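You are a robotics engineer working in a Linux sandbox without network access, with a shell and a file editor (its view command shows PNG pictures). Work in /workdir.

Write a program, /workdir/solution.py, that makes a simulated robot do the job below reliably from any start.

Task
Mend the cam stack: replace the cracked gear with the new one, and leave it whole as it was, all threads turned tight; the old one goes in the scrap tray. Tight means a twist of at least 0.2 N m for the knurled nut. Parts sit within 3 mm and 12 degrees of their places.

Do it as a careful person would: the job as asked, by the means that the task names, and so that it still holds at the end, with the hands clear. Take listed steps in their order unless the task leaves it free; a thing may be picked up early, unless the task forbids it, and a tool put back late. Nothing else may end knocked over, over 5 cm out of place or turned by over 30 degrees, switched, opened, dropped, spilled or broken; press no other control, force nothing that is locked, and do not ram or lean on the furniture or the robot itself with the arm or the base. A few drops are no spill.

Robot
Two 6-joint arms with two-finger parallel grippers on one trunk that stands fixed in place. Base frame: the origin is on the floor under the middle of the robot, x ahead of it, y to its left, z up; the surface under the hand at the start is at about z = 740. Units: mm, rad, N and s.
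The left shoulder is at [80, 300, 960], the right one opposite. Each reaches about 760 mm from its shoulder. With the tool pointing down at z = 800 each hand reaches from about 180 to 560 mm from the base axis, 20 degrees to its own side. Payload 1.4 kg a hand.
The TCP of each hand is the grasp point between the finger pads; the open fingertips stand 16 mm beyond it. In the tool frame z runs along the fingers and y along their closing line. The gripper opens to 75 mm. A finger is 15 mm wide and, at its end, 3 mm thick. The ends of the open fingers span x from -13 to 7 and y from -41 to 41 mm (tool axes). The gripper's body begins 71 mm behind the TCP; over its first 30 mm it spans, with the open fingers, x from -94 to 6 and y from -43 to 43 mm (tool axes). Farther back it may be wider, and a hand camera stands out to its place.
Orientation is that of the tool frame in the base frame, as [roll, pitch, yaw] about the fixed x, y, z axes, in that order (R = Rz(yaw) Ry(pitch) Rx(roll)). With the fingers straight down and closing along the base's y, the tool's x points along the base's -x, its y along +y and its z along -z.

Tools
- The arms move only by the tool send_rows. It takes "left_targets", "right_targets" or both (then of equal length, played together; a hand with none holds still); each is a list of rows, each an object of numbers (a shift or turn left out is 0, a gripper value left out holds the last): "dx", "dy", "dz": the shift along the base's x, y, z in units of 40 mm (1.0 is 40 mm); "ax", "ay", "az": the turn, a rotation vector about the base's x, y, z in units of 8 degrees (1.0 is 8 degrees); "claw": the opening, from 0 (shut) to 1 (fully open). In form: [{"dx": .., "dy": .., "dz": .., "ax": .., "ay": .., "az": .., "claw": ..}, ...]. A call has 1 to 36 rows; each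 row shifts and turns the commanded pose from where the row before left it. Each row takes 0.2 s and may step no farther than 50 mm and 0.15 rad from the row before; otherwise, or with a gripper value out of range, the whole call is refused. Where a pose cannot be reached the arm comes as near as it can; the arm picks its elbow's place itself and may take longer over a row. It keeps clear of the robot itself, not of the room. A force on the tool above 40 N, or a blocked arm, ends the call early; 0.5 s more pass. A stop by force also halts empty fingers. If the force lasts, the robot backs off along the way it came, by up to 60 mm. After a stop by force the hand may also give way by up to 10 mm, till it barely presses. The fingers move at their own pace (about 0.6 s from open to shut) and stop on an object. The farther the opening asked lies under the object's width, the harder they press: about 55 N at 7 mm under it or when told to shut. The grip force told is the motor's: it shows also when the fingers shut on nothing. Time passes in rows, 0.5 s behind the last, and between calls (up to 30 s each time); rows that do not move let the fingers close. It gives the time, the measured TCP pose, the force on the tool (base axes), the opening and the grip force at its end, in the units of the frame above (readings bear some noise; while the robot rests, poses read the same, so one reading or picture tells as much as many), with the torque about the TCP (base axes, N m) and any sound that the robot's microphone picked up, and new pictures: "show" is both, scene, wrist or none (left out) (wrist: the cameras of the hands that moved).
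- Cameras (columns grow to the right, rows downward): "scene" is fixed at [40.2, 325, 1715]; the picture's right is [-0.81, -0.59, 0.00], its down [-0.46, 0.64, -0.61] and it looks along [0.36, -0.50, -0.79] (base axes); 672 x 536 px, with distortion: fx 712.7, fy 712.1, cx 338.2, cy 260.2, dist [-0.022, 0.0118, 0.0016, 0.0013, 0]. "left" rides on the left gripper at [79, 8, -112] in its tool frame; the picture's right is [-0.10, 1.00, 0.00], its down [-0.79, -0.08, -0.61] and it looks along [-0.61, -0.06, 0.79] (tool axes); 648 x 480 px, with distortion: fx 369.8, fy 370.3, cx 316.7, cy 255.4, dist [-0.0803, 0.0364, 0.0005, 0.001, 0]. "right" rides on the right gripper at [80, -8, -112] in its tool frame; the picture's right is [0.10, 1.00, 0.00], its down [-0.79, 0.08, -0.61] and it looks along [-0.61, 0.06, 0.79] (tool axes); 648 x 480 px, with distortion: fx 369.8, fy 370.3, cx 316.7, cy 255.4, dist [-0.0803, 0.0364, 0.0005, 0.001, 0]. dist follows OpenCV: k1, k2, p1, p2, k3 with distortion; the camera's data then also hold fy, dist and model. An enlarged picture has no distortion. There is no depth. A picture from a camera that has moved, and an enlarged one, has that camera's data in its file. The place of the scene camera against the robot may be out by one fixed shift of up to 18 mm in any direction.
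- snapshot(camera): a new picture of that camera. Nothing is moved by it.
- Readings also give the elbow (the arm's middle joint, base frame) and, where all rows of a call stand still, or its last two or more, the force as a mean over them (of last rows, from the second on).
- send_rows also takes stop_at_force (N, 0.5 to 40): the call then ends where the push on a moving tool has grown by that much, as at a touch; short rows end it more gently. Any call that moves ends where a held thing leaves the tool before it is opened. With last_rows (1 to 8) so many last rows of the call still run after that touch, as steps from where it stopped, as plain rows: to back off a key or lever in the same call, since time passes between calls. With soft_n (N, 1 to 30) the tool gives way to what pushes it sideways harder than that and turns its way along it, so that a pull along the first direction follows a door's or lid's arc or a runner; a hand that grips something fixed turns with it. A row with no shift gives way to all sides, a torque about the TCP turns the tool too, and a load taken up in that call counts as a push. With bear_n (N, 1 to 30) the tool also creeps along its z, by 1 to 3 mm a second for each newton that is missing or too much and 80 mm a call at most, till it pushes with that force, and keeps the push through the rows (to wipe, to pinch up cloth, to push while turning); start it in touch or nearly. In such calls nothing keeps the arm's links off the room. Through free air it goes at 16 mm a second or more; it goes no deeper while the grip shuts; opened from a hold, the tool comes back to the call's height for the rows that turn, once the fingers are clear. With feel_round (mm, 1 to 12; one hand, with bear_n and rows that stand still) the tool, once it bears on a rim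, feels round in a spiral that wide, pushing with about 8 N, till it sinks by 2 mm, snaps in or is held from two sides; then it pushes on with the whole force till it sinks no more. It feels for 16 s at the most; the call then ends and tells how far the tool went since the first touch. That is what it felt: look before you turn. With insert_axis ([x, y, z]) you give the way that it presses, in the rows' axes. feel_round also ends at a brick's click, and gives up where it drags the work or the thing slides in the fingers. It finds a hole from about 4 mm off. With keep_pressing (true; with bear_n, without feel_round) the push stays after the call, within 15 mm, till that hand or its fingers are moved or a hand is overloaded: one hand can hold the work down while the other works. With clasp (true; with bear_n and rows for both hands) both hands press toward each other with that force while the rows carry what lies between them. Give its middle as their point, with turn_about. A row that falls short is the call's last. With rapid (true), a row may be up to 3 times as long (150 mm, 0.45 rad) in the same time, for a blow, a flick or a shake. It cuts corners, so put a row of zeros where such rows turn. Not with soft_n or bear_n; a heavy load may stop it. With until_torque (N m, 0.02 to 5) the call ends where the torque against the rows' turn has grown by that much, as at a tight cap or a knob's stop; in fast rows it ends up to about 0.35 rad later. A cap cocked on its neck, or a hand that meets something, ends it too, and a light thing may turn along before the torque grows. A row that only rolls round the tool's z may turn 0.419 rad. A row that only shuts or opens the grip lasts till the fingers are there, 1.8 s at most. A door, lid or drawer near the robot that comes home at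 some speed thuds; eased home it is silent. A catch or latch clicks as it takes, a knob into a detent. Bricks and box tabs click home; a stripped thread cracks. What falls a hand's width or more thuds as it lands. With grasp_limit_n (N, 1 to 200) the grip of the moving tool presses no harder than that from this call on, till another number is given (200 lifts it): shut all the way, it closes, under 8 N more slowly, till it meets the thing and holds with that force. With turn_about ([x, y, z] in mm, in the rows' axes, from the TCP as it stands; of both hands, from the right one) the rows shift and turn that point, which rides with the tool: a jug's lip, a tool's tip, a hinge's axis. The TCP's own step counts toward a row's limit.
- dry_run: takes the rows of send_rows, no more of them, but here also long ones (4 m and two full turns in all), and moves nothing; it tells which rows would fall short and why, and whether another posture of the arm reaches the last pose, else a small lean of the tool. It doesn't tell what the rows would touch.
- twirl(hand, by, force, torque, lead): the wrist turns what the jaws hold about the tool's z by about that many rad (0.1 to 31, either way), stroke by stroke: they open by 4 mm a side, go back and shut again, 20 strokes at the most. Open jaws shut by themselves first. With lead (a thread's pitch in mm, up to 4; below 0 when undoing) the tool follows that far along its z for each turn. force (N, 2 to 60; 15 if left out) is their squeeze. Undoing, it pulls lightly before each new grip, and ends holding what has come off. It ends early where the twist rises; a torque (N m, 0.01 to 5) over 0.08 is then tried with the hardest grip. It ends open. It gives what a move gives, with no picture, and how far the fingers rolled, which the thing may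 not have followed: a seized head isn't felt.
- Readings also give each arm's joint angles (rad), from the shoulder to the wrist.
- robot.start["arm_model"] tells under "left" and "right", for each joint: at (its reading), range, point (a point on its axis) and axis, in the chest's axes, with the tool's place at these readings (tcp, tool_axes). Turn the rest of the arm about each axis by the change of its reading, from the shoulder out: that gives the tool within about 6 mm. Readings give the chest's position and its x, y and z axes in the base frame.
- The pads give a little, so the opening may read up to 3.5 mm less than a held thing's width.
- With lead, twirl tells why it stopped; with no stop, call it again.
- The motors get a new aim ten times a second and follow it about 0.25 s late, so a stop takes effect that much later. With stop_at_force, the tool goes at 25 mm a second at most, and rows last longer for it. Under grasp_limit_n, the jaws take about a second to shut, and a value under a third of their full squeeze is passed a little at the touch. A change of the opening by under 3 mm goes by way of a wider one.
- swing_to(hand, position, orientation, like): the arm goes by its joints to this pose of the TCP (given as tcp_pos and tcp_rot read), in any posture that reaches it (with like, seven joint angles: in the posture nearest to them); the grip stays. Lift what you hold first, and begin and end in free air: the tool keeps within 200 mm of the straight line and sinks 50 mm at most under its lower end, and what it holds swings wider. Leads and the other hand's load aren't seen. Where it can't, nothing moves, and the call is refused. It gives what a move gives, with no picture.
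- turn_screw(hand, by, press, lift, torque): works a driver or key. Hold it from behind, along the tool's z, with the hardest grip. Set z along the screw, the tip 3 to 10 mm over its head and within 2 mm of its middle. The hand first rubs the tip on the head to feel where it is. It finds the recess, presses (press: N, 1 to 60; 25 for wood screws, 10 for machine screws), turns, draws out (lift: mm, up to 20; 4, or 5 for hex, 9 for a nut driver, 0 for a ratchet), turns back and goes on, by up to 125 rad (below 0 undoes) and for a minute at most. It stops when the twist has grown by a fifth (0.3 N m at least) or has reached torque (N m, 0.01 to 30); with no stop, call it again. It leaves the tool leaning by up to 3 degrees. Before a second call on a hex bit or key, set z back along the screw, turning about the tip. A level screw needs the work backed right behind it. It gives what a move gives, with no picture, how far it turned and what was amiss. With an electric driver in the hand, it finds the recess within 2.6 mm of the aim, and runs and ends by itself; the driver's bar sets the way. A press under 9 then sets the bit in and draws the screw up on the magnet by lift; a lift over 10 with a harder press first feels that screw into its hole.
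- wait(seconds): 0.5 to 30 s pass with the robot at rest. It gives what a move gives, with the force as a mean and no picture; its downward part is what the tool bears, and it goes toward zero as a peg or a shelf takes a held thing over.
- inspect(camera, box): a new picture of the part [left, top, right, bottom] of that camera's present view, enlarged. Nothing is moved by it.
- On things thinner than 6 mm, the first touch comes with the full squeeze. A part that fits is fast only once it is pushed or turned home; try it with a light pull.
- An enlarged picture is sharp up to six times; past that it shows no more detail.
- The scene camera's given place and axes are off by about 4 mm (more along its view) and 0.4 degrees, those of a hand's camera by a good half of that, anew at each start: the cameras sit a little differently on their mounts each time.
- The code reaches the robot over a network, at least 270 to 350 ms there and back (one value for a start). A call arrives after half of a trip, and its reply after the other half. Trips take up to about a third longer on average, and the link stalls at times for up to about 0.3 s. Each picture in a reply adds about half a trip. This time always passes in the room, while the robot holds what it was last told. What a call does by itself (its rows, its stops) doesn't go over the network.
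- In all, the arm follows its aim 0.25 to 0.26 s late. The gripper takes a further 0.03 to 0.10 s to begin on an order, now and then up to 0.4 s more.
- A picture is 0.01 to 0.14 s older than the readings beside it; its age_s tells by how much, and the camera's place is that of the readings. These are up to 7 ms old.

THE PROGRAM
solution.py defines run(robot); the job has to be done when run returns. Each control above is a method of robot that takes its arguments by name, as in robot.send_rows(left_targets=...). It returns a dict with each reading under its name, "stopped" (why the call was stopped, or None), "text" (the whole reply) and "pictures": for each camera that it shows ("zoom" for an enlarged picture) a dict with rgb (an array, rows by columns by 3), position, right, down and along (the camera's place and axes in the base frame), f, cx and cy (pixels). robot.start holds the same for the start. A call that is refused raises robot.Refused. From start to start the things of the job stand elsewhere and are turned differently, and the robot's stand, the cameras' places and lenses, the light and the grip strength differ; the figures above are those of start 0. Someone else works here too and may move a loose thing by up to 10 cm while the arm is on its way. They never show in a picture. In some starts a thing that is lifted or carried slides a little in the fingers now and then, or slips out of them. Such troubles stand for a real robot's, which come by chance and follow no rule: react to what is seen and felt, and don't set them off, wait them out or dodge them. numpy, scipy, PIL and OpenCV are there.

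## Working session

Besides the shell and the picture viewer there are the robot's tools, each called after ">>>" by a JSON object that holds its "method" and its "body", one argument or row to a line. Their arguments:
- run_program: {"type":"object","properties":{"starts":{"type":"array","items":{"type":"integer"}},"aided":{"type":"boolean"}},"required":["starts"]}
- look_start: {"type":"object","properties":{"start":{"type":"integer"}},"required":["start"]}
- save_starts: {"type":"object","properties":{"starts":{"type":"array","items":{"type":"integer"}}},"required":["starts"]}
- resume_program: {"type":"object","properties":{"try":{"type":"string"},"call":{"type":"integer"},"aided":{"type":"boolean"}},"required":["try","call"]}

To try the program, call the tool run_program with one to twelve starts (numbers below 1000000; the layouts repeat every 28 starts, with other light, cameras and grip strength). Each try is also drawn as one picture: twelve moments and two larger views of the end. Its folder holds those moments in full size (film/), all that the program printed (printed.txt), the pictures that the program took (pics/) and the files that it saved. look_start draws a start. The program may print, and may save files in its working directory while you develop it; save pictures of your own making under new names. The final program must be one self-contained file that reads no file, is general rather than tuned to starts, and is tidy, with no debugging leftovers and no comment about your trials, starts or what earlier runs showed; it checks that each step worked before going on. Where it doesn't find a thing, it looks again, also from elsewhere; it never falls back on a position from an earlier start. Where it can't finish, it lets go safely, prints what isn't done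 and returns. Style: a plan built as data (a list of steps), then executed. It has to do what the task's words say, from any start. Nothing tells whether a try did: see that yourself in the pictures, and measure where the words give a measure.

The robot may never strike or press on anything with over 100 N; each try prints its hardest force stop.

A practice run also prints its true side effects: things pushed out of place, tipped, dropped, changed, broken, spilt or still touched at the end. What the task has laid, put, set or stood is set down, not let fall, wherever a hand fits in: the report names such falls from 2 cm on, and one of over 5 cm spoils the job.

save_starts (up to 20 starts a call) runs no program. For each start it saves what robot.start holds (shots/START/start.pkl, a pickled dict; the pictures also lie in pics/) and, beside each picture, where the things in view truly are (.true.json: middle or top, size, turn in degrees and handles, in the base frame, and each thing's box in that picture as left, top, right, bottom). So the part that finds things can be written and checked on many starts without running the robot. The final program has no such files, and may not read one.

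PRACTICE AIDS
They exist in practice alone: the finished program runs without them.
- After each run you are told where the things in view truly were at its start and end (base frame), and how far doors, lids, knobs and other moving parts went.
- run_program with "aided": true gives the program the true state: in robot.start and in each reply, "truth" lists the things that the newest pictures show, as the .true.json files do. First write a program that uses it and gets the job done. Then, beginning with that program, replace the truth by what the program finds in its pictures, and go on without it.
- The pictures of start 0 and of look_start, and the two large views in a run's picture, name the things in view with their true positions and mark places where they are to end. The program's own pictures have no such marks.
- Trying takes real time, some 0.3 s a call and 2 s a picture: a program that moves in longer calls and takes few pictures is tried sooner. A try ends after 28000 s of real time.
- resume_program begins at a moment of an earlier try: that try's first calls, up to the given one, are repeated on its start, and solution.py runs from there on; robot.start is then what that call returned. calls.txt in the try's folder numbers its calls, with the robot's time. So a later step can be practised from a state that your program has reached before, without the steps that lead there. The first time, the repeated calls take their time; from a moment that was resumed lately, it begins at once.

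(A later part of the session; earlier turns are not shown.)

```bash
cd /workdir && cat src/c_vision.py
```

```text
# ---------------------------------------------------------------- vision

MOUNT = pose((79.56, -7.77, -111.8), euler((-37.72, 0, 84.4)))
FINGER = np.array([(16, -6, 2.0), (12, -8.8, 2.58), (4, -16.21, 3.96), (-4, -21.5, 5.35), (-12, -26.7, 6.82),
                   (-28, -37, 13.44), (-44, -47, 20.07), (-64, -60, 29)])   # tool z, far edge x, thickness
FINGER_FRONT, UNDERSIDE, OPEN = 7.49, -63.8, 75.0
HAND_BODY = np.r_[box(np.linspace(-97, 12, 6), np.linspace(-50, 50, 5), [UNDERSIDE]),
                  box((-85, -37, 12), (-45, 0, 45), range(-100, -250, -35)),
                  box((35, 60), (-20, 5), (-110, -135)),
                  apply(MOUNT, box((-22, 0, 22), (-20, 0, 20), (-35, 5)))]


def greenness(rgb):
    r, g, b = np.moveaxis(np.log(rgb + 4), -1, 0)
    return g - (r + b) / 2


def likeness(rgb, colour, shine=0.65):
    """1 for that colour, even if lighter or darker by shine (a logarithm); toward 0 for others."""
    d = np.log((rgb + 10) / np.add(colour, 10))
    light = d.mean(-1)
    return np.exp(-((d - light[..., None]) ** 2).sum(-1) / 0.06 - (light / shine) ** 4)


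def is_mat(rgb):
    return (abs(greenness(rgb) - greenness(MAT)) < 0.065) & (likeness(rgb, MAT, 0.9) > 0.1)


def is_metal(rgb):
    return (abs(greenness(rgb) - 0.03) < 0.065) & (likeness(rgb, METAL) > 0.1)


def blurred(image, sigma):
    return cv2.GaussianBlur(image.astype(np.float32), (0, 0), sigma)


def colour_balance(rgb):
    """The gains that give the mat, the largest green thing in view, its own colour."""
    rgb = blurred(rgb, 2)
    green = np.where(rgb.mean(2) > 60, greenness(rgb), 0)
    counts, bins = np.histogram(green, np.arange(0.07, 0.35, 0.01))
    return MAT / rgb[abs(green - bins[np.argmax(counts)] - 0.005) < 0.02].mean(0)


def fingers(gap):
    """For each finger, its cuts from tip to root, each as four corners in the tool's frame."""
    return [[box((x, FINGER_FRONT), side * (gap / 2 + np.array([0, thick])), [z]) for z, x, thick in FINGER]
            for side in (-1, 1)]


class View:
    """A picture of the hand's camera. T is the camera's pose as far as it is known."""

    def __init__(self, picture, balance):
        self.f = np.array([picture["f"], picture["fy"]])
        self.middle = np.array([picture["cx"], picture["cy"]])
        self.dist = picture["dist"]
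        axes = np.array([picture[k] for k in ("right", "down", "along")]).T
        self.T = pose(picture["position"], Rotation.from_matrix(axes).as_matrix())
        self.rgb = blurred(picture["rgb"] * balance, 0.7)

    def pixels(self, X, P):
        C = apply(inv(self.T) @ X, P)
        x, y = np.moveaxis(C[..., :2] / np.maximum(C[..., 2:], 5), -1, 0)
        k1, k2, p1, p2, k3 = self.dist
        r = np.minimum(x * x + y * y, 2)
        g = 1 + r * (k1 + r * (k2 + r * k3))
        return self.middle + self.f * np.stack([x * g + 2 * p1 * x * y + p2 * (r + 2 * x * x),
                                                y * g + 2 * p2 * x * y + p1 * (r + 2 * y * y)], -1)

    def colours(self, uv):
        """NaN outside the picture and where it is hidden."""
        return cv2.remap(self.rgb, uv.astype(np.float32), None, cv2.INTER_LINEAR, borderValue=[np.nan] * 3)

    def eye(self, X):
        return apply(inv(X), self.T[:3, 3])

    def without(self, X, bodies):
        """The same view less what these convex bodies cover. Both share one T."""
        covered = np.zeros(self.rgb.shape[:2], np.uint8)
        for corners in bodies:
            cv2.fillConvexPoly(covered, cv2.convexHull(self.pixels(X, corners).round().astype(np.int32)), 1)
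        view = copy(self)
        view.rgb = np.where(cv2.dilate(covered, np.ones((3, 3)))[..., None], np.float32("nan"), self.rgb)
        return view

    def plan(self, X, reach, scale):
        """The plane z = 0 of X seen from above, columns along x and rows along y."""
        steps = np.arange(-round(reach * scale), round(reach * scale) + 1) / scale
        x, y = np.meshgrid(steps, steps)
        return self.colours(self.pixels(X, np.stack([x, y, 0 * x], -1)))


def any_edge(rgb):
    return norm(rgb[:, 2:] - rgb[:, :-2], axis=2) / (rgb[:, 1:-1].mean(2) + 30) / 1.25


def finger_edge(rgb):
    grey = rgb.mean(2)
    return (grey[:, 2:] - grey[:, :-2]) / 150 * (np.roll(grey, 6, 1)[:, 1:-1] < 90)


def base_edge(rgb):
    green = greenness(rgb)
    found = np.roll(is_metal(rgb), 7, 1) & np.roll(abs(green - greenness(MAT)) < 0.065, -7, 1)
    return 3 * (green[:, 2:] - green[:, :-2]) * cv2.dilate(found.astype(np.uint8), np.ones((1, 9)))[:, 1:-1]


def seek_edges(view, X, P, D, reach, strength):
    """Across each model edge, the place of the picture's edge: (shown, found, pixels, normals)."""
    uv = view.pixels(X, P)
    t = view.pixels(X, P + 0.1 * D) - uv
    normal = np.c_[-t[:, 1], t[:, 0]] / norm(t, axis=1)[:, None]
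    s = np.arange(-reach - 4.5, reach + 4.6, 0.5)
    rgb = view.colours(uv[:, None] + normal[:, None] * s[:, None])
    value, s = np.maximum(np.nan_to_num(strength(rgb)), 0), s[1:-1]
    peak = 8 + np.argmax((value * np.exp(-(s / reach) ** 2 / 2))[:, 8:-8], axis=1)
    window = peak[:, None] + np.arange(-4, 5)
    near = np.take_along_axis(value, window, 1)
    weight = np.maximum(near - near[:, 4:5] / 2, 1e-9)
    shown = ~np.isnan(rgb[:, len(s) // 2 - 4:len(s) // 2 + 7, 0]).any(1)
    found = (near[:, 4] > 0.03) & (near[:, 4] >= near[:, 3:6].max(1))
    found &= ~np.isnan(np.take_along_axis(rgb[..., 0], window + 1, 1)).any(1)
    return shown, found, uv + normal * ((weight * s[window]).sum(1) / weight.sum(1))[:, None], normal


@dataclass
class Fit:
    """A pose that was measured, the covariance of a nudge to it, and how well the edges bear it out."""
    X: np.ndarray
    cov: np.ndarray
    count: int
    share: float


def fit_edges(view, X0, edges, strength, reaches, spread):
    """Move a model's edges onto the picture's. They may all be off to one side by a hair."""
    eye = view.eye(X0)
    scale = view.f[0] / norm(edges(eye)[0] - eye, axis=1).mean()
    spread = np.r_[spread, 0.1]
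    x = np.zeros(7)
    for reach in reaches:
        P, D = edges(view.eye(nudged(X0, x[:6])))
        reach = max(2.0, reach * scale)
        shown, found, uv, normal = seek_edges(view, nudged(X0, x[:6]), P, D, reach, strength)

        def misses(x):
            return ((view.pixels(nudged(X0, x[:6]), P[found]) - uv[found]) * normal[found]).sum(1) + x[6] * scale

        J = jacobian(misses, x, spread / 1000)
        for _ in range(5):
            miss = misses(x)
            weight = 1 / (1 + (4 * miss / reach) ** 2) / max(1, 0.35 * scale) ** 2
            H = J.T * weight @ J + np.diag(spread ** -2)
            x = x - np.linalg.solve(H, J.T * weight @ miss + x / spread ** 2)
    good = abs(misses(x)) < max(1, 0.3 * scale)
    looked_for = (shown & found).sum() + (shown & ~found).sum() / 2
    return Fit(nudged(X0, x[:6]), inv(H)[:6, :6], good.sum(), (good & shown[found]).sum() / max(looked_for, 1))


def fit_mount(view):
    """The camera's pose on the gripper, from the outlines of the wide open fingers."""
    z, far, thick = FINGER[1:-1].T
    lines = []
    for side in (-1, 1):
        lines.append(np.c_[0 * z + FINGER_FRONT, side * (OPEN / 2 + thick), z][::-side])
        lines.append(np.c_[far, 0 * z + side * OPEN / 2, z][:5][::side])
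    P, D = (np.concatenate(column) for column in zip(*(sampled(apply(inv(MOUNT), line), 1.5) for line in lines)))
    fit = fit_edges(view, view.T, lambda eye: (P, D), finger_edge, (5, 3, 2, 1, 1), [2.5] * 3 + [0.004] * 3)
    return MOUNT @ inv(fit.X) @ view.T


def base_edges(eye):
    """The outline of the base plate, whose edges are rounded by 2 mm."""
    P, D = sampled(closed(BASE), 2.0)
    straight = norm(P[:, None] - BASE, axis=2).min(1) > 4.5
    P, D = P[straight], D[straight]
    out = np.cross(D, (0, 0, 1))
    axis = P - 2 * out - (0, 0, 2)
    side = np.cross(D, eye - axis)
    side /= norm(side, axis=1)[:, None]
    return axis + 2 * np.where(side[:, 2:] > 0, side, out), D


def fit_base(view, X, reaches=(4, 2.5, 1.5, 1.5)):
    return fit_edges(view, X, base_edges, base_edge, reaches, [15] * 3 + [0.08] * 3)


def drawn(lines, half, scale):
    """An image of filled lines, each given with its grey, around the origin."""
    image = np.zeros((2 * half + 1, 2 * half + 1), np.uint8)
    for line, grey in lines:
        cv2.fillPoly(image, [np.int32((line[:, :2] * scale + half) * 16)], grey, cv2.LINE_AA, 4)
    return image.astype(np.float32)


def shows(rgb):
    return ~np.isnan(rgb[..., 0])


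def summed(image, kernel):
    return cv2.filter2D(image.astype(np.float32), -1, kernel.astype(np.float32), borderType=cv2.BORDER_CONSTANT)


def mean_over(values, shown, kernel, least=0.4):
    """At each place, the mean of the values that show under the kernel."""
    return summed(np.where(shown, values, 0), kernel) / np.maximum(summed(shown, kernel), least * kernel.sum())


def peak_of(score, scale):
    row, column = np.unravel_index(np.argmax(score), score.shape)
    return score[row, column], *(np.array([column, row]) - len(score) // 2) / scale


def spot_base(view, X, reach):
    """The grey plate on the mat with the many-coloured stack over it, anywhere within reach of X."""
    low, high = (view.plan(X @ flat(0, 0, z), reach + 70, 0.5) for z in (0, 70))
    inside, around = (drawn([(BASE + by * np.sign(BASE), grey) for by, grey in zip(band, (1, 0))], 45, 0.5)
                      for band in ((-2, -22), (16, 4)))
    score = mean_over(is_metal(low), shows(low), inside, 0.6) * mean_over(is_mat(low), shows(low), around, 0.6) ** 2
    score *= blurred(np.where(shows(high), ~is_mat(high) & ~is_metal(high), 0.5), 4)
    score, x, y = peak_of(score, 0.5)
    return X @ flat(x, y, 0), score


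def is_free(view, X, radius):
    """Whether nothing but mat shows within radius of X."""
    rgb = view.plan(X, radius, 1)
    disc = (drawn([(circle(radius), 1)], radius, 1) > 0) & shows(rgb)
    return disc.sum() > radius ** 2 and is_mat(rgb)[disc].mean() > 0.97


def grain(image, floor):
    """The direction of edges as two channels of the doubled angle, with strengths up to 1."""
    gx, gy = (np.atleast_3d(cv2.Sobel(image, -1, *d, scale=1 / 8)) for d in ((1, 0), (0, 1)))
    total = (gx * gx + gy * gy).sum(2) + floor ** 2
    return (gx * gx - gy * gy).sum(2) / total, 2 * (gx * gy).sum(2) / total


def edge_field(rgb):
    return np.array(grain(blurred(np.log(rgb + 30), 0.8), 0.012))


def edge_match(field, drawing, floor=40):
    """At each place, how well the picture's edges run along those of the drawing."""
    model = grain(blurred(drawing, 0.8), floor)
    weight = np.hypot(*model)
    match = sum(map(summed, np.nan_to_num(field), model))
    return match / np.maximum(summed(~np.isnan(field[0]), weight), weight.sum() / 2)


def spot_part(view, shape, X, reach, turned):
    """The best match of a thing's top in the plane of X, within reach and turned by so many degrees at most."""
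    eye = view.eye(X)
    scale = np.clip(0.8 * view.f[0] / norm(eye), 1, 3) if reach < 40 else 1.0
    wall = shape.wall if reach < 40 and shape is TRAY else 0
    half = round((shape.radius + wall + 3) * scale)
    rgb = view.plan(X, reach + half / scale, scale)
    face = drawn([(0.9 * shape.rim, 1), *((1.2 * mark, 0) for mark in shape.marks)], half, scale)
    colour = np.sqrt(mean_over(likeness(rgb, shape.colour, shape.shine), shows(rgb), face).clip(0))
    field = edge_field(rgb)
    turned = min(turned, shape.period / 2)
    step = shape.yaw_step if reach < 40 else 12
    best = (0, 0, 0, 0)
    for yaw in np.arange(-(turned // step), turned // step + 1) * step:
        rim, *marks = (apply(flat(0, 0, 0, yaw), line) for line in (shape.rim, *shape.marks))
        lines = [(rim + (eye - rim) * wall / (eye[2] + wall), 127), (rim, 255), *((mark, 0) for mark in marks)]
        score = edge_match(field, drawn(lines, half, scale)) * colour
        best = max(best, (*peak_of(score[half:-half, half:-half], scale), yaw))
    return X @ flat(best[1], best[2], 0, best[3]), best[0]


def brass(rgb):
    """The nut's colour, or the glare of a lamp on it."""
    return (likeness(rgb, NUT.colour, NUT.shine) > 0.1) | ((rgb[..., 0] > 180) & (rgb[..., 0] > rgb[..., 1]))


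def spot_nut(view, X, reach):
    """A brass thing of the nut's size, however it lies, within reach of X."""
    rgb = view.plan(X, reach + 28, 1)
    inside, around = drawn([(circle(9), 1)], 28, 1), drawn([(circle(27), 1), (circle(21), 0)], 28, 1)
    colour = brass(rgb)
    score = mean_over(colour, shows(rgb), inside, 0.6) * mean_over(~colour, shows(rgb), around) ** 4
    score, x, y = peak_of(blurred(score, 2), 1)
    return X @ flat(x, y, 0), score


def nut_drawing(X, eye, half, scale):
    """The nut at X as it shows from the eye in the plane z = 0, painted from back to front."""
    def cover(*rings):
        P = apply(X, np.concatenate(rings))
        return cv2.convexHull(np.float32(eye + (P - eye) * eye[2] / (eye[2] - P[:, 2:]))[:, :2].copy())[:, 0]

    top, neck = (closed(circle(12.6, z, 40)) for z in (0, -NUT.wall))
    root, foot = (circle(HUB, z) for z in (-NUT.wall, -NUT.height))
    view = apply(inv(X), eye)
    hub = (cover(root, foot), 90)
    knurl = [(cover(top[k:k + 2], neck[k:k + 2]), 200 if k % 2 else 130) for k in np.argsort(top[:-1] @ view)]
    if view[2] > 0:
        return drawn([hub, *knurl, (cover(top), 255), (cover(circle(4.25)), 60)], half, scale)
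    hole = circle(4.25, -NUT.height)
    return drawn([*knurl, (cover(neck), 255), hub, (cover(foot), 200), (cover(hole), 60)], half, scale)


def lies_of_nut(view, X, reach=16):
    """(score, pose) for each way in which the nut may lie near X: upright, on its face, askew or on its side."""
    X, scale, half = flat(*X[:2, 3], TABLE + 10), 2, 72
    eye, rgb = view.eye(X), view.plan(X, reach + half / scale, scale)
    field, shown, colour = edge_field(rgb), shows(rgb), brass(rgb)
    lies = []
    for tilt, yaw in [(0, 0), (180, 0), *((tilt, yaw) for tilt in (47, 90) for yaw in range(0, 360, 15))]:
        Y = pose(R=euler((0, tilt, yaw))) @ flat(0, 0, NUT.wall / 2)
        Y[2, 3] -= apply(Y, NUT_BODY)[:, 2].min() + 10
        drawing = nut_drawing(Y, eye, half, scale)
        inside = np.uint8(drawing > 30)
        around = cv2.dilate(inside, np.ones((13, 13))) - inside
        outline = mean_over(colour, shown, inside, 0.7) * mean_over(~colour, shown, around)
        score = outline ** 3 * edge_match(field, drawing, 10)
        score, x, y = peak_of(score[half:-half, half:-half], scale)
        lies.append((score, X @ flat(x, y, 0) @ Y))
    return lies


def fit_part(view, shape, X):
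    """A thing's pose by its edges. How far off it is, its size tells only roughly."""
    fit = fit_edges(view, X, shape.edges, any_edge, (1.2, 0.8, 0.5), [8, 8, 8, 0.15, 0.15, 0.2])
    eye = view.eye(fit.X)
    doubt = 0.4 * norm(eye) / view.f[0] * eye / shape.radius
    fit.cov[:3, :3] += np.outer(doubt, doubt)
    return fit


def blend(X, spread, fit, loose):
    """X, known to within spread, corrected by a fit. A fit far off means that a loose thing has shifted."""
    d, P = offset(X, fit.X), np.diag(np.square(spread))
    if loose and d @ np.linalg.solve(P + 2 * fit.cov, d) > 18:
        P = P + np.diag([5, 5, 5, 0.15, 0.15, 0]) ** 2
    return nudged(X, P @ np.linalg.solve(P + 2 * fit.cov, d))
```

```bash
cd /workdir && cat src/d_arm.py
```

```text
# ---------------------------------------------------------------- the arm

HAND, IDLE_HAND = "right", "left"
TIP = np.array([0, 0, 16.0])


class Trouble(Exception):
    """Something went wrong that a new attempt may mend."""


def hand_at(p, heading, lean):
    """The tool's pose with the middle of the fingertips at p."""
    R = hand_axes(heading, lean)
    return pose(p - R @ TIP, R)


def raised(T, by):
    return flat(0, 0, by) @ T


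def tip_height(T):
    return apply(T, TIP)[2]


def heading_of(T):
    return wrap(yaw_of(T) + 180)


class Arm:
    """One arm, moved in the stack's frame. From its pictures it learns how its readings err.

    The errors x are those of a Kalman filter. For each joint: an offset, a slope and a bow over its
    angle, its play, and a rest that fades as it moves. Then the shift to the stack's frame, and a
    nudge to the camera's mount."""
    MIDDLE = rad([25, 40, 70, 70, 90, 30])
    SPREAD = np.r_[0.03, 0.03, 0.04, 0.04, 0.02, 0.02, [0.02] * 5, 0.01, [0.015] * 5, 0.01,
                   0.002, 0.001, 0.001, 0.001, 0.002, 0.002, [0.002] * 6, 200, 200, 2, [0.4] * 3, [0.003] * 3]
    REST = slice(24, 30)
    STICKING = np.array([1.2, 6.0, 3.0, 1.8, 2.0, 2.8]) / 1000

    def __init__(self, robot):
        self.robot, self.links = robot, Links(robot.start, HAND)
        self.x, self.P = np.zeros(len(self.SPREAD)), np.diag(self.SPREAD ** 2)
        self.x[18], self.x[30:32] = -0.004, (-450, 100)
        self.q, self.side, self.strain = self.MIDDLE, np.zeros(6), np.zeros(6)
        self.note(robot.start)
        self.aim = self.read
        picture = robot.start["pictures"][HAND]
        self.balance = colour_balance(picture["rgb"])
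        view = View(picture, self.balance)
        self.told_mount, self.mount = inv(self.read) @ view.T, fit_mount(view)

    def note(self, reply):
        self.gap, self.twist = reply[HAND + "_finger_gap"], reply[HAND + "_torque"][2]
        self.read = pose(reply[HAND + "_tcp_pos"], euler(np.degrees(reply[HAND + "_tcp_rot"])))
        self.passed(self.links.inverse(self.read))

    def passed(self, q):
        fade = np.exp(-norm(q - self.q) / 0.5)
        self.side, self.q = np.clip(self.side + (q - self.q) / 0.004, -1, 1), q
        self.x[self.REST] *= fade
        self.P[self.REST] *= fade
        self.P[:, self.REST] *= fade
        self.P[self.REST, self.REST] += np.diag(self.SPREAD[self.REST] ** 2) * (1 - fade ** 2)

    def errors(self, q, x):
        d = q - self.MIDDLE
        terms = [np.ones(6), np.r_[d[:5], np.sin(d[5])], np.r_[d[:5] ** 2, 1 - np.cos(d[5])], self.side, np.ones(6)]
        return (terms * x[:30].reshape(5, 6)).sum(0)

    def true(self, q, x):
        return pose(x[30:33]) @ self.links.forward(q + self.errors(q, x))

    def tool(self):
        return self.true(self.q, self.x)

    def camera(self, x):
        return nudged(self.true(self.q, x) @ self.mount, x[33:])

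    def joints(self, T):
        """What the joints read when the tool truly is at T."""
        q = self.links.inverse(pose(-self.x[30:33]) @ T)
        return q - self.errors(q - self.errors(q, self.x), self.x)

    def reading(self, T):
        return self.links.forward(self.joints(T))

    def reaches(self, T):
        """Within the joints' ranges and clear of the trunk, which needs more room the more the tool leans."""
        q = self.joints(T)
        read = self.links.forward(q)
        nearest = np.interp(180 - tilt_of(read), (0, 10, 33), (228, 286, 332))
        return self.links.margin(q) > 4 and apply(read, TIP)[0] > nearest

    def eased(self, T):
        """The joints for T; where that is too far off, the tool leans outward about its tips."""
        tip = apply(T, TIP)
        x, y, _ = tip - self.links.base - self.x[30:33]
        for lean in rad(np.arange(0, 31, 3)):
            q = self.joints(pose(tip, turn(lean * np.array([y, -x, 0]) / np.hypot(x, y))) @ pose(-tip) @ T)
            if np.array_equal(q[1:4], self.links.within(q)[1:4]):
                break
        return self.links.within(q)

    def view(self):
        view = View(self.robot.snapshot(camera=HAND)["pictures"][HAND], self.balance)
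        self.read = view.T @ inv(self.told_mount)
        self.passed(self.links.inverse(self.read))
        view.T = self.camera(self.x)
        pieces = [np.r_[a, b] for cuts in fingers(self.gap) for a, b in zip(cuts, cuts[1:])]
        return view.without(self.tool(), [*pieces, box((-100, 12), (-70, 70), (UNDERSIDE + 1, -90))])

    def learn(self, view, fit, X, spread, trusted=False):
        """Take in that a thing which stands at X, to within spread, was seen as in this fit."""
        seen = inv(view.T) @ fit.X

        def miss(x):
            return offset(X, self.camera(x) @ seen)

        y, J = miss(self.x), jacobian(miss, self.x, self.SPREAD / 1000)
        S = J @ self.P @ J.T + 2 * fit.cov + np.diag(np.square(spread))
        surprise = y @ np.linalg.solve(S, y)
        if surprise < 18 or trusted:
            gain = self.P @ J.T @ inv(S * max(1, surprise / 16))
            self.x, self.P = self.x - gain @ y, self.P - gain @ J @ self.P
            view.T[:] = self.camera(self.x)
            fit.X = view.T @ seen

    def send(self, way, **options):
        """Lead the aim along a way of poses as read and of openings. Returns why it stopped, if it did."""
        rows, passes = [], []
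        for T in way:
            if np.isscalar(T):
                rows.append({"claw": min(T / OPEN, 1.0)})
                continue
            q = self.links.within(self.links.inverse(T))
            T = self.links.forward(q)
            shift, swing = T[:3, 3] - self.aim[:3, 3], turn_of(T[:3, :3] @ self.aim[:3, :3].T)
            count = int(max(norm(shift) / 48, norm(swing) / (0.42 if options.get("rapid") else 0.145))) + 1
            row = dict(zip(("dx", "dy", "dz", "ax", "ay", "az"), (np.r_[shift / 40, swing / rad(8)] / count).tolist()))
            rows += [row] * count
            passes.append(q)
            self.strain = np.clip(self.strain + (q - self.links.inverse(self.aim)) / self.STICKING, -1, 1)
            self.aim = T
        rows.append({})
        for first in range(0, len(rows), 36):
            reply = self.robot.send_rows(**{HAND + "_targets": rows[first:first + 36]}, **options)
            stopped = reply["stopped"] or next((key for key in reply if "out of reach" in key), None)
            if stopped:
                self.note(reply)
                self.aim, self.strain = self.read, np.zeros(6)
                return stopped
        for q in passes[:-2]:
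            self.passed(q)
        self.note(reply)

    def glide(self, goal, step=10.0):
        """Straight to the goal, by step mm a row. The joints stick, so each is aimed somewhat beyond it."""
        q = self.joints(goal)
        need = np.clip((q - self.q) / 0.002, -1, 1)
        lead = self.links.inverse(self.aim) - self.q + self.STICKING * (need - abs(need) * self.strain)
        beyond = offset(self.links.forward(q), self.links.forward(q + lead))
        end = self.links.forward(q + lead / max(1, norm(beyond[:3]) / 16, norm(beyond[3:]) / 0.05))
        count = int(norm(end[:3, 3] - self.aim[:3, 3]) / step) + 1
        return self.send([between(self.aim, end, (k + 1) / count) for k in range(count)])

    def shut(self, force):
        """Let the strain off the joints first, or the jolt of the grip would shift the hand."""
        q = (self.links.inverse(self.aim) - self.STICKING * self.strain + self.q) / 2
        return self.send([self.links.forward(q), 0], grasp_limit_n=force)

    def miss(self, goal):
        return goal[:3, 3] - self.tool()[:3, 3]
```

```bash
cd /workdir && sed -n 1,420p src/e_job.py
```

```text
# ---------------------------------------------------------------- the job

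WORLD = np.eye(4)
HEADING, STEEP = -35, 33
HEADINGS = range(-100, 150, 5)
LEANS = (-33, 41)
HOVER = TABLE + 50
IDLE_PLACE = np.array([300.0, 340.0, 1030.0])
SQUEEZE, HARDEST = 35, 200
TIGHT = 0.38    # N m as read at the wrist, which is well over the 0.2 asked for
RESTING = (30, 30, 0.3, 0.005, 0.005, 1)
THREADED = (0.4, 0.4, 0.3, 0.005, 0.005, 1)
CLIMBING = (0.25, 0.25, 3, 0.01, 0.01, 1)
HELD = (0.4, 0.4, 1, 0.015, 0.015, 1)
SPOTS = sorted(((x, y) for x in range(-204, 69, 17) for y in range(-229, 170, 17)),
               key=lambda p: np.hypot(p[0] + 68, p[1] + 110))
LOOKOUTS = [(x, y, heading) for x in (-200, -100, 10) for y, heading in ((-190, -15), (90, 15))]


@dataclass(eq=False)
class Part:
    """A thing of the job: what it may be, the height of its top on the stack, and where it was last seen."""
    shapes: list
    seat: float = None
    X: np.ndarray = None
    lost: bool = False

    @property
    def shape(self):
        return self.shapes[0]

    @property
    def on_shaft(self):
        return not self.lost and np.hypot(*self.X[:2, 3]) < 8

    @property
    def depth(self):
        """How far down its wall the fingertips go."""
        return 9 if self.shape is NUT else min(0.53 * self.shape.height, 6.5)

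    def held_well(self, depth):
        """Deep enough to hold; on the stack, not so deep that the next cam would come along."""
        return 2.7 < depth < self.shape.height - (2.6 if self.on_shaft and self.shape in CAMS else 0.5)

    @property
    def opening(self):
        return 2 * self.shape.radius + 15


def shaft(above):
    """The bodies of what sticks out of a part whose top is at this height."""
    pieces = ((SHOULDER, tube(6.4, above, SHOULDER)), (KEY_TOP, box((-9.3, -5), (-2.3, 2.3), (above + 1, KEY_TOP))),
              (STUD_TOP - 1, tube(4.3, max(above, SHOULDER), STUD_TOP)))
    return [body for top, body in pieces if above < top]


def less_shaft(view, X):
    return view.without(WORLD, shaft(X[2, 3] if np.hypot(*X[:2, 3]) < 8 else BOSS))


def spare_stud(T):
    """T, or so much higher that the gripper's underside stays off the stud."""
    return raised(T, max(0, UNDERSIDE + 2 - apply(inv(T), (0, 0, STUD_TOP))[2]))


def clearance(points, X, half, radius, top, wall=np.inf):
    """How far the points keep from an upright block with round corners, which is hollow if it has a wall."""
    P = apply(inv(X), points)
    d = abs(P[:, :2]) - half
    outside = norm(np.maximum(d, 0), axis=1) + np.minimum(d.max(1), 0) - radius
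    return np.max([outside, -wall - outside, P[:, 2] - top], axis=0).min()


def stack_hides(X, T):
    """Whether the stack stands between X and the camera of the hand at T."""
    line = np.linspace(X[:3, 3], apply(T, MOUNT[:3, 3]), 20)
    return ((norm(line[:, :2], axis=1) < 45) & (line[:, 2] < STUD_TOP + 15)).any()


def about(A, B, mm, degrees):
    d = offset(A, B)
    return norm(d[:3]) < mm and norm(d[3:]) < rad(degrees)


class Job:
    def __init__(self, robot):
        self.arm = Arm(robot)
        stacked = lambda shapes, seat: Part(list(shapes), seat, flat(0, 0, seat))
        self.old, self.plate, self.nut = stacked([OLD_GEAR], 790), stacked([PLATE], 858), stacked([NUT], 872.5)
        self.cams = [stacked(CAMS, seat) for seat in range(800, 851, 10)]
        self.new, self.tray = Part([NEW_GEAR], 790, WORLD, True), Part([TRAY], None, WORLD, True)
        self.parts = [self.old, self.new, *self.cams, self.plate, self.nut, self.tray]
        self.held = self.grip = None
        self.lean = 10

    # ------------------------------------------------------------ seeing

    def top(self):
        return max((p for p in self.parts if p.on_shaft and p is not self.held), key=lambda p: p.X[2, 3], default=None)

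    def placed(self, skip=None):
        """The things known to lie on the table."""
        return [p for p in self.parts if not (p.lost or p.on_shaft or p is self.held or p is skip)]

    def measure(self, view, shape, X, spread, reach=8, turned=None):
        """Where a thing is that should be at X to within spread, or None. What stands still also teaches the arm."""
        view = less_shaft(view, X)
        guess, score = spot_part(view, shape, X, reach, turned or shape.swing)
        if score < 0.27:
            return None
        if shape is TRAY:
            return guess
        fit = fit_part(view, shape, guess)
        loose = spread in (HELD, RESTING)
        if fit.share < 0.45 or fit.count < 55 or not (loose or about(X, fit.X, 7, 180)):
            return None
        X = X @ flat(0, 0, 0, yaw_of(inv(X) @ fit.X))
        if spread is not HELD:
            self.arm.learn(view, fit, X, spread)
        return blend(X, spread, fit, loose)

    def less_stack(self, view):
        top = self.top()
        return view.without(WORLD, [tube(26, BASE_TOP + 10, top.X[2, 3] if top else BOSS), *shaft(BOSS)])

    def sight_base(self, view, reach=0):
        X = flat(0, 0, BASE_TOP)
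        guess, score = spot_base(view, X, reach) if reach else (X, 1)
        fit = fit_base(view if reach else self.less_stack(view), guess)
        if score > 0.2 and fit.count > 25 and fit.share > 0.45:
            self.arm.learn(view, fit, X, np.r_[[0.2] * 3, [0.001] * 3], trusted=True)
            return True

    def sight(self):
        """Look, and correct the grip and the arm by what shows. Returns the view less the hand and its load."""
        view = self.arm.view()
        if self.held:
            shape, X = self.held.shape, self.arm.tool() @ self.grip
            seen = self.measure(view, shape, X, HELD)
            if seen is None:
                seen = self.measure(view, shape, X, HELD, 16, 180)
            if seen is not None:
                X, self.grip = seen, inv(self.arm.tool()) @ seen
            view = view.without(X, [shape.body])
        self.sight_base(view)
        return view

    def seen(self, view, part, guesses, spread, reach=8, turned=None):
        """Whether the part shows at the best of these poses. If so, note where, and for a cam, which one it is."""
        options = [(shape, X) for shape in part.shapes for X in guesses]
        shape, X = options[0]
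        if len(options) > 1:
            scores = [spot_part(less_shaft(view, X), shape, X, reach, turned or shape.swing)[1] for shape, X in options]
            shape, X = options[np.argmax(scores)]
            if len(part.shapes) > 1 and max(scores) < 0.48:
                return False
        X = self.measure(view, shape, X, spread, reach, turned)
        if X is not None:
            part.X, part.lost = X, False
            for cam in self.cams:
                cam.shapes = [other for other in cam.shapes if (other is shape) == (cam is part)]
        return X is not None

    def seen_again(self, view, part, turned=180):
        """Whether the part is still about where it was."""
        if not part.on_shaft:
            return self.seen(self.less_stack(view), part, [part.X], RESTING, 14, turned)
        if part.shape is not NUT and abs(part.X[2, 3] - part.seat) < 2:
            return self.seen(view, part, [flat(0, 0, part.seat)], THREADED)
        return self.seen(view, part, [flat(0, 0, part.X[2, 3], yaw_of(part.X))], CLIMBING)

    def seen_on_shaft(self, part):
        """Look for a part at every height where it can come to rest on the shaft."""
        self.travel(hand_at((0, 0, 900), HEADING, self.lean))
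        seat = min(part.seat - part.shape.height, THREAD_TOP)
        feet = [foot for foot in (seat, seat + 8, KEY_TOP, SHOULDER, THREAD_TOP, STUD_TOP) if foot >= seat]
        return self.seen(self.sight(), part, [flat(0, 0, foot + part.shape.height) for foot in feet], CLIMBING, 6, 180)

    def find(self, part):
        """Search from here, then from places ever farther from where the part was last."""
        shape, ruled_out = part.shape, [box((-300, 400), (KIT_BORDER + 40, 700), [TABLE])]
        part.lost = True
        if part.X[2, 3] > BOSS and np.hypot(*part.X[:2, 3]) < 40 and self.seen_on_shaft(part):
            return
        lookouts = sorted(LOOKOUTS, key=lambda p: np.hypot(p[0] + 40 - part.X[0, 3], p[1] - part.X[1, 3]))
        for lookout in (None, *lookouts):
            if lookout:
                self.travel(hand_at((*lookout[:2], 930), lookout[2], self.lean))
            known = [apply(p.X, p.shape.body) for p in self.placed(self.tray)]
            view = self.less_stack(self.sight()).without(WORLD, ruled_out + known * (part is self.nut))
            X = flat(*apply(view.T, (0, 0, 0.8 * (view.T[2, 3] - TABLE)))[:2], TABLE + shape.height)
            spots = [spot_nut(view, X, 200) if s is NUT else spot_part(view, s, X, 200, 180) for s in part.shapes]
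            X, score = max(spots, key=lambda spot: spot[1])
            if score > 0.35:
                if self.seen_lying(X) if part is self.nut else self.seen_close_up(part, X):
                    return
                ruled_out.append(apply(X, shape.body))
        raise Trouble(f"the {shape.name} is nowhere to be seen")

    def close_up(self, shape, X, heading, lean):
        """A look at what lies at X, from as near to that heading and lean as the hand can get; or None."""
        options = ((abs(h - heading) + 4 * abs(tilt - lean) + 50 * k, T)
                   for h in HEADINGS[::2] for tilt in (self.lean, 2, 22, 33, 39)
                   for k, T in enumerate(self.facing(hand_axes(h, tilt), shape, X)) if not stack_hides(X, T))
        T = self.choose(options)
        if T is not None:
            self.travel(T, None if self.held else OPEN)
            return self.less_stack(self.sight())

    def seen_close_up(self, part, X):
        view = self.close_up(part.shape, X, 0, self.lean)
        return view is not None and self.seen(view, part, [X], RESTING, 25, 180)

    def seen_lying(self, X):
        """Tell how the nut lies near X, from a flat look and a steep one."""
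        scores = 0
        for heading, lean in ((50, 39), (-30, 2)):
            view = self.close_up(NUT, X, heading, lean)
            if view is None:
                return False
            more, poses = zip(*lies_of_nut(view, X))
            scores += np.array(more)
        if scores.max() > 0.25:
            self.nut.X, self.nut.lost = poses[np.argmax(scores)], False
        return not self.nut.lost

    def facing(self, R, shape, X):
        """Poses of the hand with these axes, near to far, from which a thing at X shows just past the fingertips."""
        sight = (130 + 1.3 * shape.radius) * np.array([0, -0.42, 1])
        return [pose(X[:3, 3] - R @ apply(self.arm.mount, far * sight), R) for far in (1, 1.15, 1.35, 1.6, 1.9)]

    # ------------------------------------------------------------ moving

    def room(self, points, skip=None):
        """How far these points keep from the known things."""
        blocks = [(WORLD, (0, 0), 27, STUD_TOP), (flat(8, 0, 0), (45, 62), 0, BASE_TOP),
                  (flat(36, 0, 0), (9, 55), 0, POST_TOP)]
        for part in self.placed(skip):
            X, top = flat(*part.X[:2, 3], 0, yaw_of(part.X)), part.X[2, 3]
            blocks.append((X, TRAY.rim.max(0)[:2] - 8, 8, top, 3) if part is self.tray else
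                          (X, (0, 0), part.shape.radius, top))
        return min((points[:, 1] - RIGHT_BORDER).min(), *(clearance(points, *block) for block in blocks))

    def outline(self, gap):
        """Points on the hand, its camera and its load, in the tool's frame."""
        cuts = np.reshape(fingers(gap), (-1, 2, 2, 3))
        load = apply(self.grip, self.held.shape.body) if self.held else np.zeros((0, 3))
        return np.r_[np.linspace(cuts[:, 0], cuts[:, 1], 3).reshape(-1, 3), HAND_BODY, load]

    def choose(self, options, gap=OPEN, skip=None):
        """The cheapest of these (cost, pose) that the hand can take, or None. Want of room adds to the cost."""
        outline, best, least = self.outline(gap), None, np.inf
        for cost, T in sorted(options, key=lambda option: option[0]):
            if cost < least and self.arm.reaches(T):
                room = self.room(apply(T, outline), skip)
                cost += 20 * max(0, 7 - room)
                if room > 1 and cost < least:
                    best, least = T, cost
        return best

    def check(self, stopped):
        if self.held and self.arm.gap < 2 * self.held.shape.radius - 11:
            part, self.held = self.held, None
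            part.X, part.lost = self.arm.tool() @ self.grip, True
            raise Trouble(f"the {part.shape.name} slipped from the fingers")
        if stopped:
            raise Trouble(stopped)

    def travel(self, goal, gap=None):
        """Up, across at the least height that clears all things, and down; the fingers move while it is up."""
        arm = self.arm
        start, outline = arm.tool(), np.r_[self.outline(arm.gap), self.outline(gap or arm.gap)]
        outline = outline[outline[:, 2] > -180]
        for height in np.arange(HOVER, 960, 12):
            ends = [arm.eased(raised(T, max(0, height - tip_height(T)))) for T in (start, goal)]
            up, over = (arm.true(q, arm.x) for q in ends)
            count = int(max(norm(offset(up, over)[:3]) / 40, norm(offset(up, over)[3:]) / 0.13)) + 1
            if all(self.room(apply(arm.true(q, arm.x), outline)) > 7 for q in np.linspace(*ends, 4 * count + 1)):
                break
        rise = int(abs(up[2, 3] - start[2, 3]) / 30) + 1
        way = [arm.reading(between(start, up, (k + 1) / rise)) for k in range(rise)]
        self.check(arm.send(way + [arm.links.forward(q) for q in np.linspace(*ends, count + 1)[1:]]))
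        if gap and abs(gap - arm.gap) > 2:
            self.check(arm.send([gap]))
        self.check(arm.glide(arm.true(arm.eased(goal), arm.x), 25))

    def settle(self, goal, within=1.0, tries=3, step=8):
        """Go to the goal by the readings. Returns how far the hand stays off it."""
        for _ in range(tries):
            if norm(self.arm.miss(goal) * (1, 1, 0.8)) < within:
                break
            self.check(self.arm.glide(goal, step))
        return self.arm.miss(goal)

    def release(self):
        part, self.held = self.held, None
        part.X = self.arm.tool() @ self.grip
        self.check(self.arm.send([part.opening]))

    # ------------------------------------------------------------ taking and placing

    def grasp_for(self, part):
        """The hand's pose on a part, so that it will have the usual heading when the keyway faces the key."""
        yaw = yaw_of(part.X)
        X = flat(*part.X[:3, 3], yaw) if part.on_shaft else part.X

        def grasp(heading, lean):
            return X @ hand_at((0, 0, -part.depth), heading - yaw, lean)

        if part.on_shaft:
            steep = part is self.old or grasp(HEADING, self.lean)[2, 3] < spare_stud(grasp(HEADING, self.lean))[2, 3] - 2.5
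            return spare_stud(grasp(0, STEEP) if steep else grasp(HEADING, self.lean))
        wanted = HEADING + (yaw if part is not self.nut else 0)
        usual = STEEP if part is self.old else self.lean
        options = ((abs(wrap(h - wanted)) + 4 * abs(lean - usual), grasp(h, lean))
                   for h in HEADINGS for lean in range(usual % 4, 42, 4))
        T = self.choose(options, part.opening, part)
        if T is None:
            raise Trouble(f"the hand cannot get at the {part.shape.name}")
        return T

    def take(self, part):
        arm = self.arm
        if self.held is part:
            return
        looked = False
        for _ in range(7):
            if part.lost:
                self.find(part)
            if part is self.nut and tilt_of(part.X) > 30:
                self.turn_nut_over()
                continue
            T = self.grasp_for(part)
            hover = raised(T, part.depth + 14 if part.on_shaft else HOVER - TABLE - 10)
            if looked and about(hover, arm.tool(), 9, 12):
                break
            self.travel(hover, part.opening)
            looked = self.seen_again(self.sight(), part)
            part.lost = not looked
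        else:
            raise Trouble(f"the {part.shape.name} is not where it seemed to be")
        self.settle(T, 1.3, 5)
        self.check(arm.shut(SQUEEZE))
        if abs(arm.gap - 2 * part.shape.radius + 2) > 7:
            part.lost = True
            raise Trouble(f"the fingers missed the {part.shape.name}")
        self.seen_again(self.sight(), part, part.shape.swing)
        if not part.held_well(-apply(inv(part.X) @ arm.tool(), TIP)[2]):
            raise Trouble(f"the fingers came to the wrong height on the {part.shape.name}")
        self.held, self.grip = part, inv(arm.tool()) @ part.X
        if part.on_shaft:
            self.draw_off()

    def turn_nut_over(self):
        """Grip the tumbled nut across its head and swing it as far toward upright as the hand can lean."""
        arm, nut = self.arm, self.nut
        tilt, facing = tilt_of(nut.X), np.degrees(np.arctan2(nut.X[1, 2], nut.X[0, 2]))
        ways = [(h, 1) for h in HEADINGS] + [(h, -1) for h in HEADINGS] if tilt > 150 else [
            (wrap(facing), 1), (wrap(facing + 180), -1)]

        def grasp(heading, lean):
            T = hand_at(apply(nut.X, (0, 0, -NUT.wall / 2)), heading, lean) @ flat(0, 0, 7)
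            return raised(T, max(0, TABLE + 1.5 - apply(T, self.outline(nut.opening))[:, 2].min()))

        def swung(lean, way):
            return np.clip(lean + way * tilt, *LEANS)

        options = [(abs(h - 25) / 10 + max(lean, 0) / 3 - abs(swung(lean, way) - lean), grasp(h, lean), h, lean, way)
                   for h, way in ways for lean in np.linspace(*LEANS, 8)]
        T = self.choose((option[:2] for option in options), nut.opening, nut)
        if T is None:
            raise Trouble("the hand cannot get at the tumbled nut")
        heading, lean, way = next(option[2:] for option in options if option[1] is T)
        self.travel(raised(T, 35), nut.opening)
        lies = lies_of_nut(self.less_stack(self.sight()), nut.X, 12)
        score, X = max(lies, key=lambda lie: lie[1][:3, 2] @ nut.X[:3, 2])
        nut.X = X if score > 0.04 else nut.X
        self.settle(grasp(heading, lean), 1.3, 4)
        nut.lost = True
        self.check(arm.shut(SQUEEZE))
        if abs(arm.gap - 25) > 4:
            raise Trouble("the fingers missed the tumbled nut")
        self.held, self.grip = nut, inv(arm.tool()) @ nut.X
        try:
            lowered = (raised(T, TABLE + 1 - apply(T, self.outline(arm.gap))[:, 2].min())
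                       for spot, _ in zip(self.free_spots(), range(12))
                       for T in (hand_at((*spot, TABLE), h, swung(lean, way)) for h in HEADINGS[::3]))
            T = self.choose((abs(heading_of(T)) + k / 3, T) for k, T in enumerate(lowered))
            T = arm.tool() if T is None else T
            self.travel(raised(T, 20))
            self.settle(T, 1.5, 2)
            self.release()
        finally:
            self.held = None
        self.check(arm.glide(raised(T, 45), 20))

    def draw_off(self):
        """Lift the held part off the shaft."""
        part, T = self.held, self.arm.tool()
        X = T @ self.grip
        goal = flat(-X[0, 3], -X[1, 3], STUD_TOP + 9 + part.shape.height - X[2, 3]) @ T
        self.check(self.arm.glide(goal, 9))
        if self.arm.miss(goal)[2] > 4 and self.settle(goal)[2] > 4:
            self.release()
            part.lost = True
            raise Trouble(f"the {part.shape.name} sticks on the shaft")

    def held_at(self, x, y, floor, heading, tilt=0):
        """The hand's pose, with that heading, that rests the part on this floor, level or tilted by more lean."""
        shape = self.held.shape
        X = flat(x, y, floor + shape.height + shape.radius * abs(np.sin(rad(tilt))), heading)
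        return X @ pose(R=euler((0, -tilt, 0))) @ flat(0, 0, 0, -heading_of(inv(self.grip))) @ inv(self.grip)

    def preview(self, T, shape, X):
        """Go where the camera sees past the load to X, with the hand turned as in T, and look."""
        views = self.facing(T[:3, :3], shape, X)
        T = self.choose(((50 * k, T) for k, T in enumerate(views)), self.arm.gap)
        self.travel(raised(views[-1], 40) if T is None else T)
```

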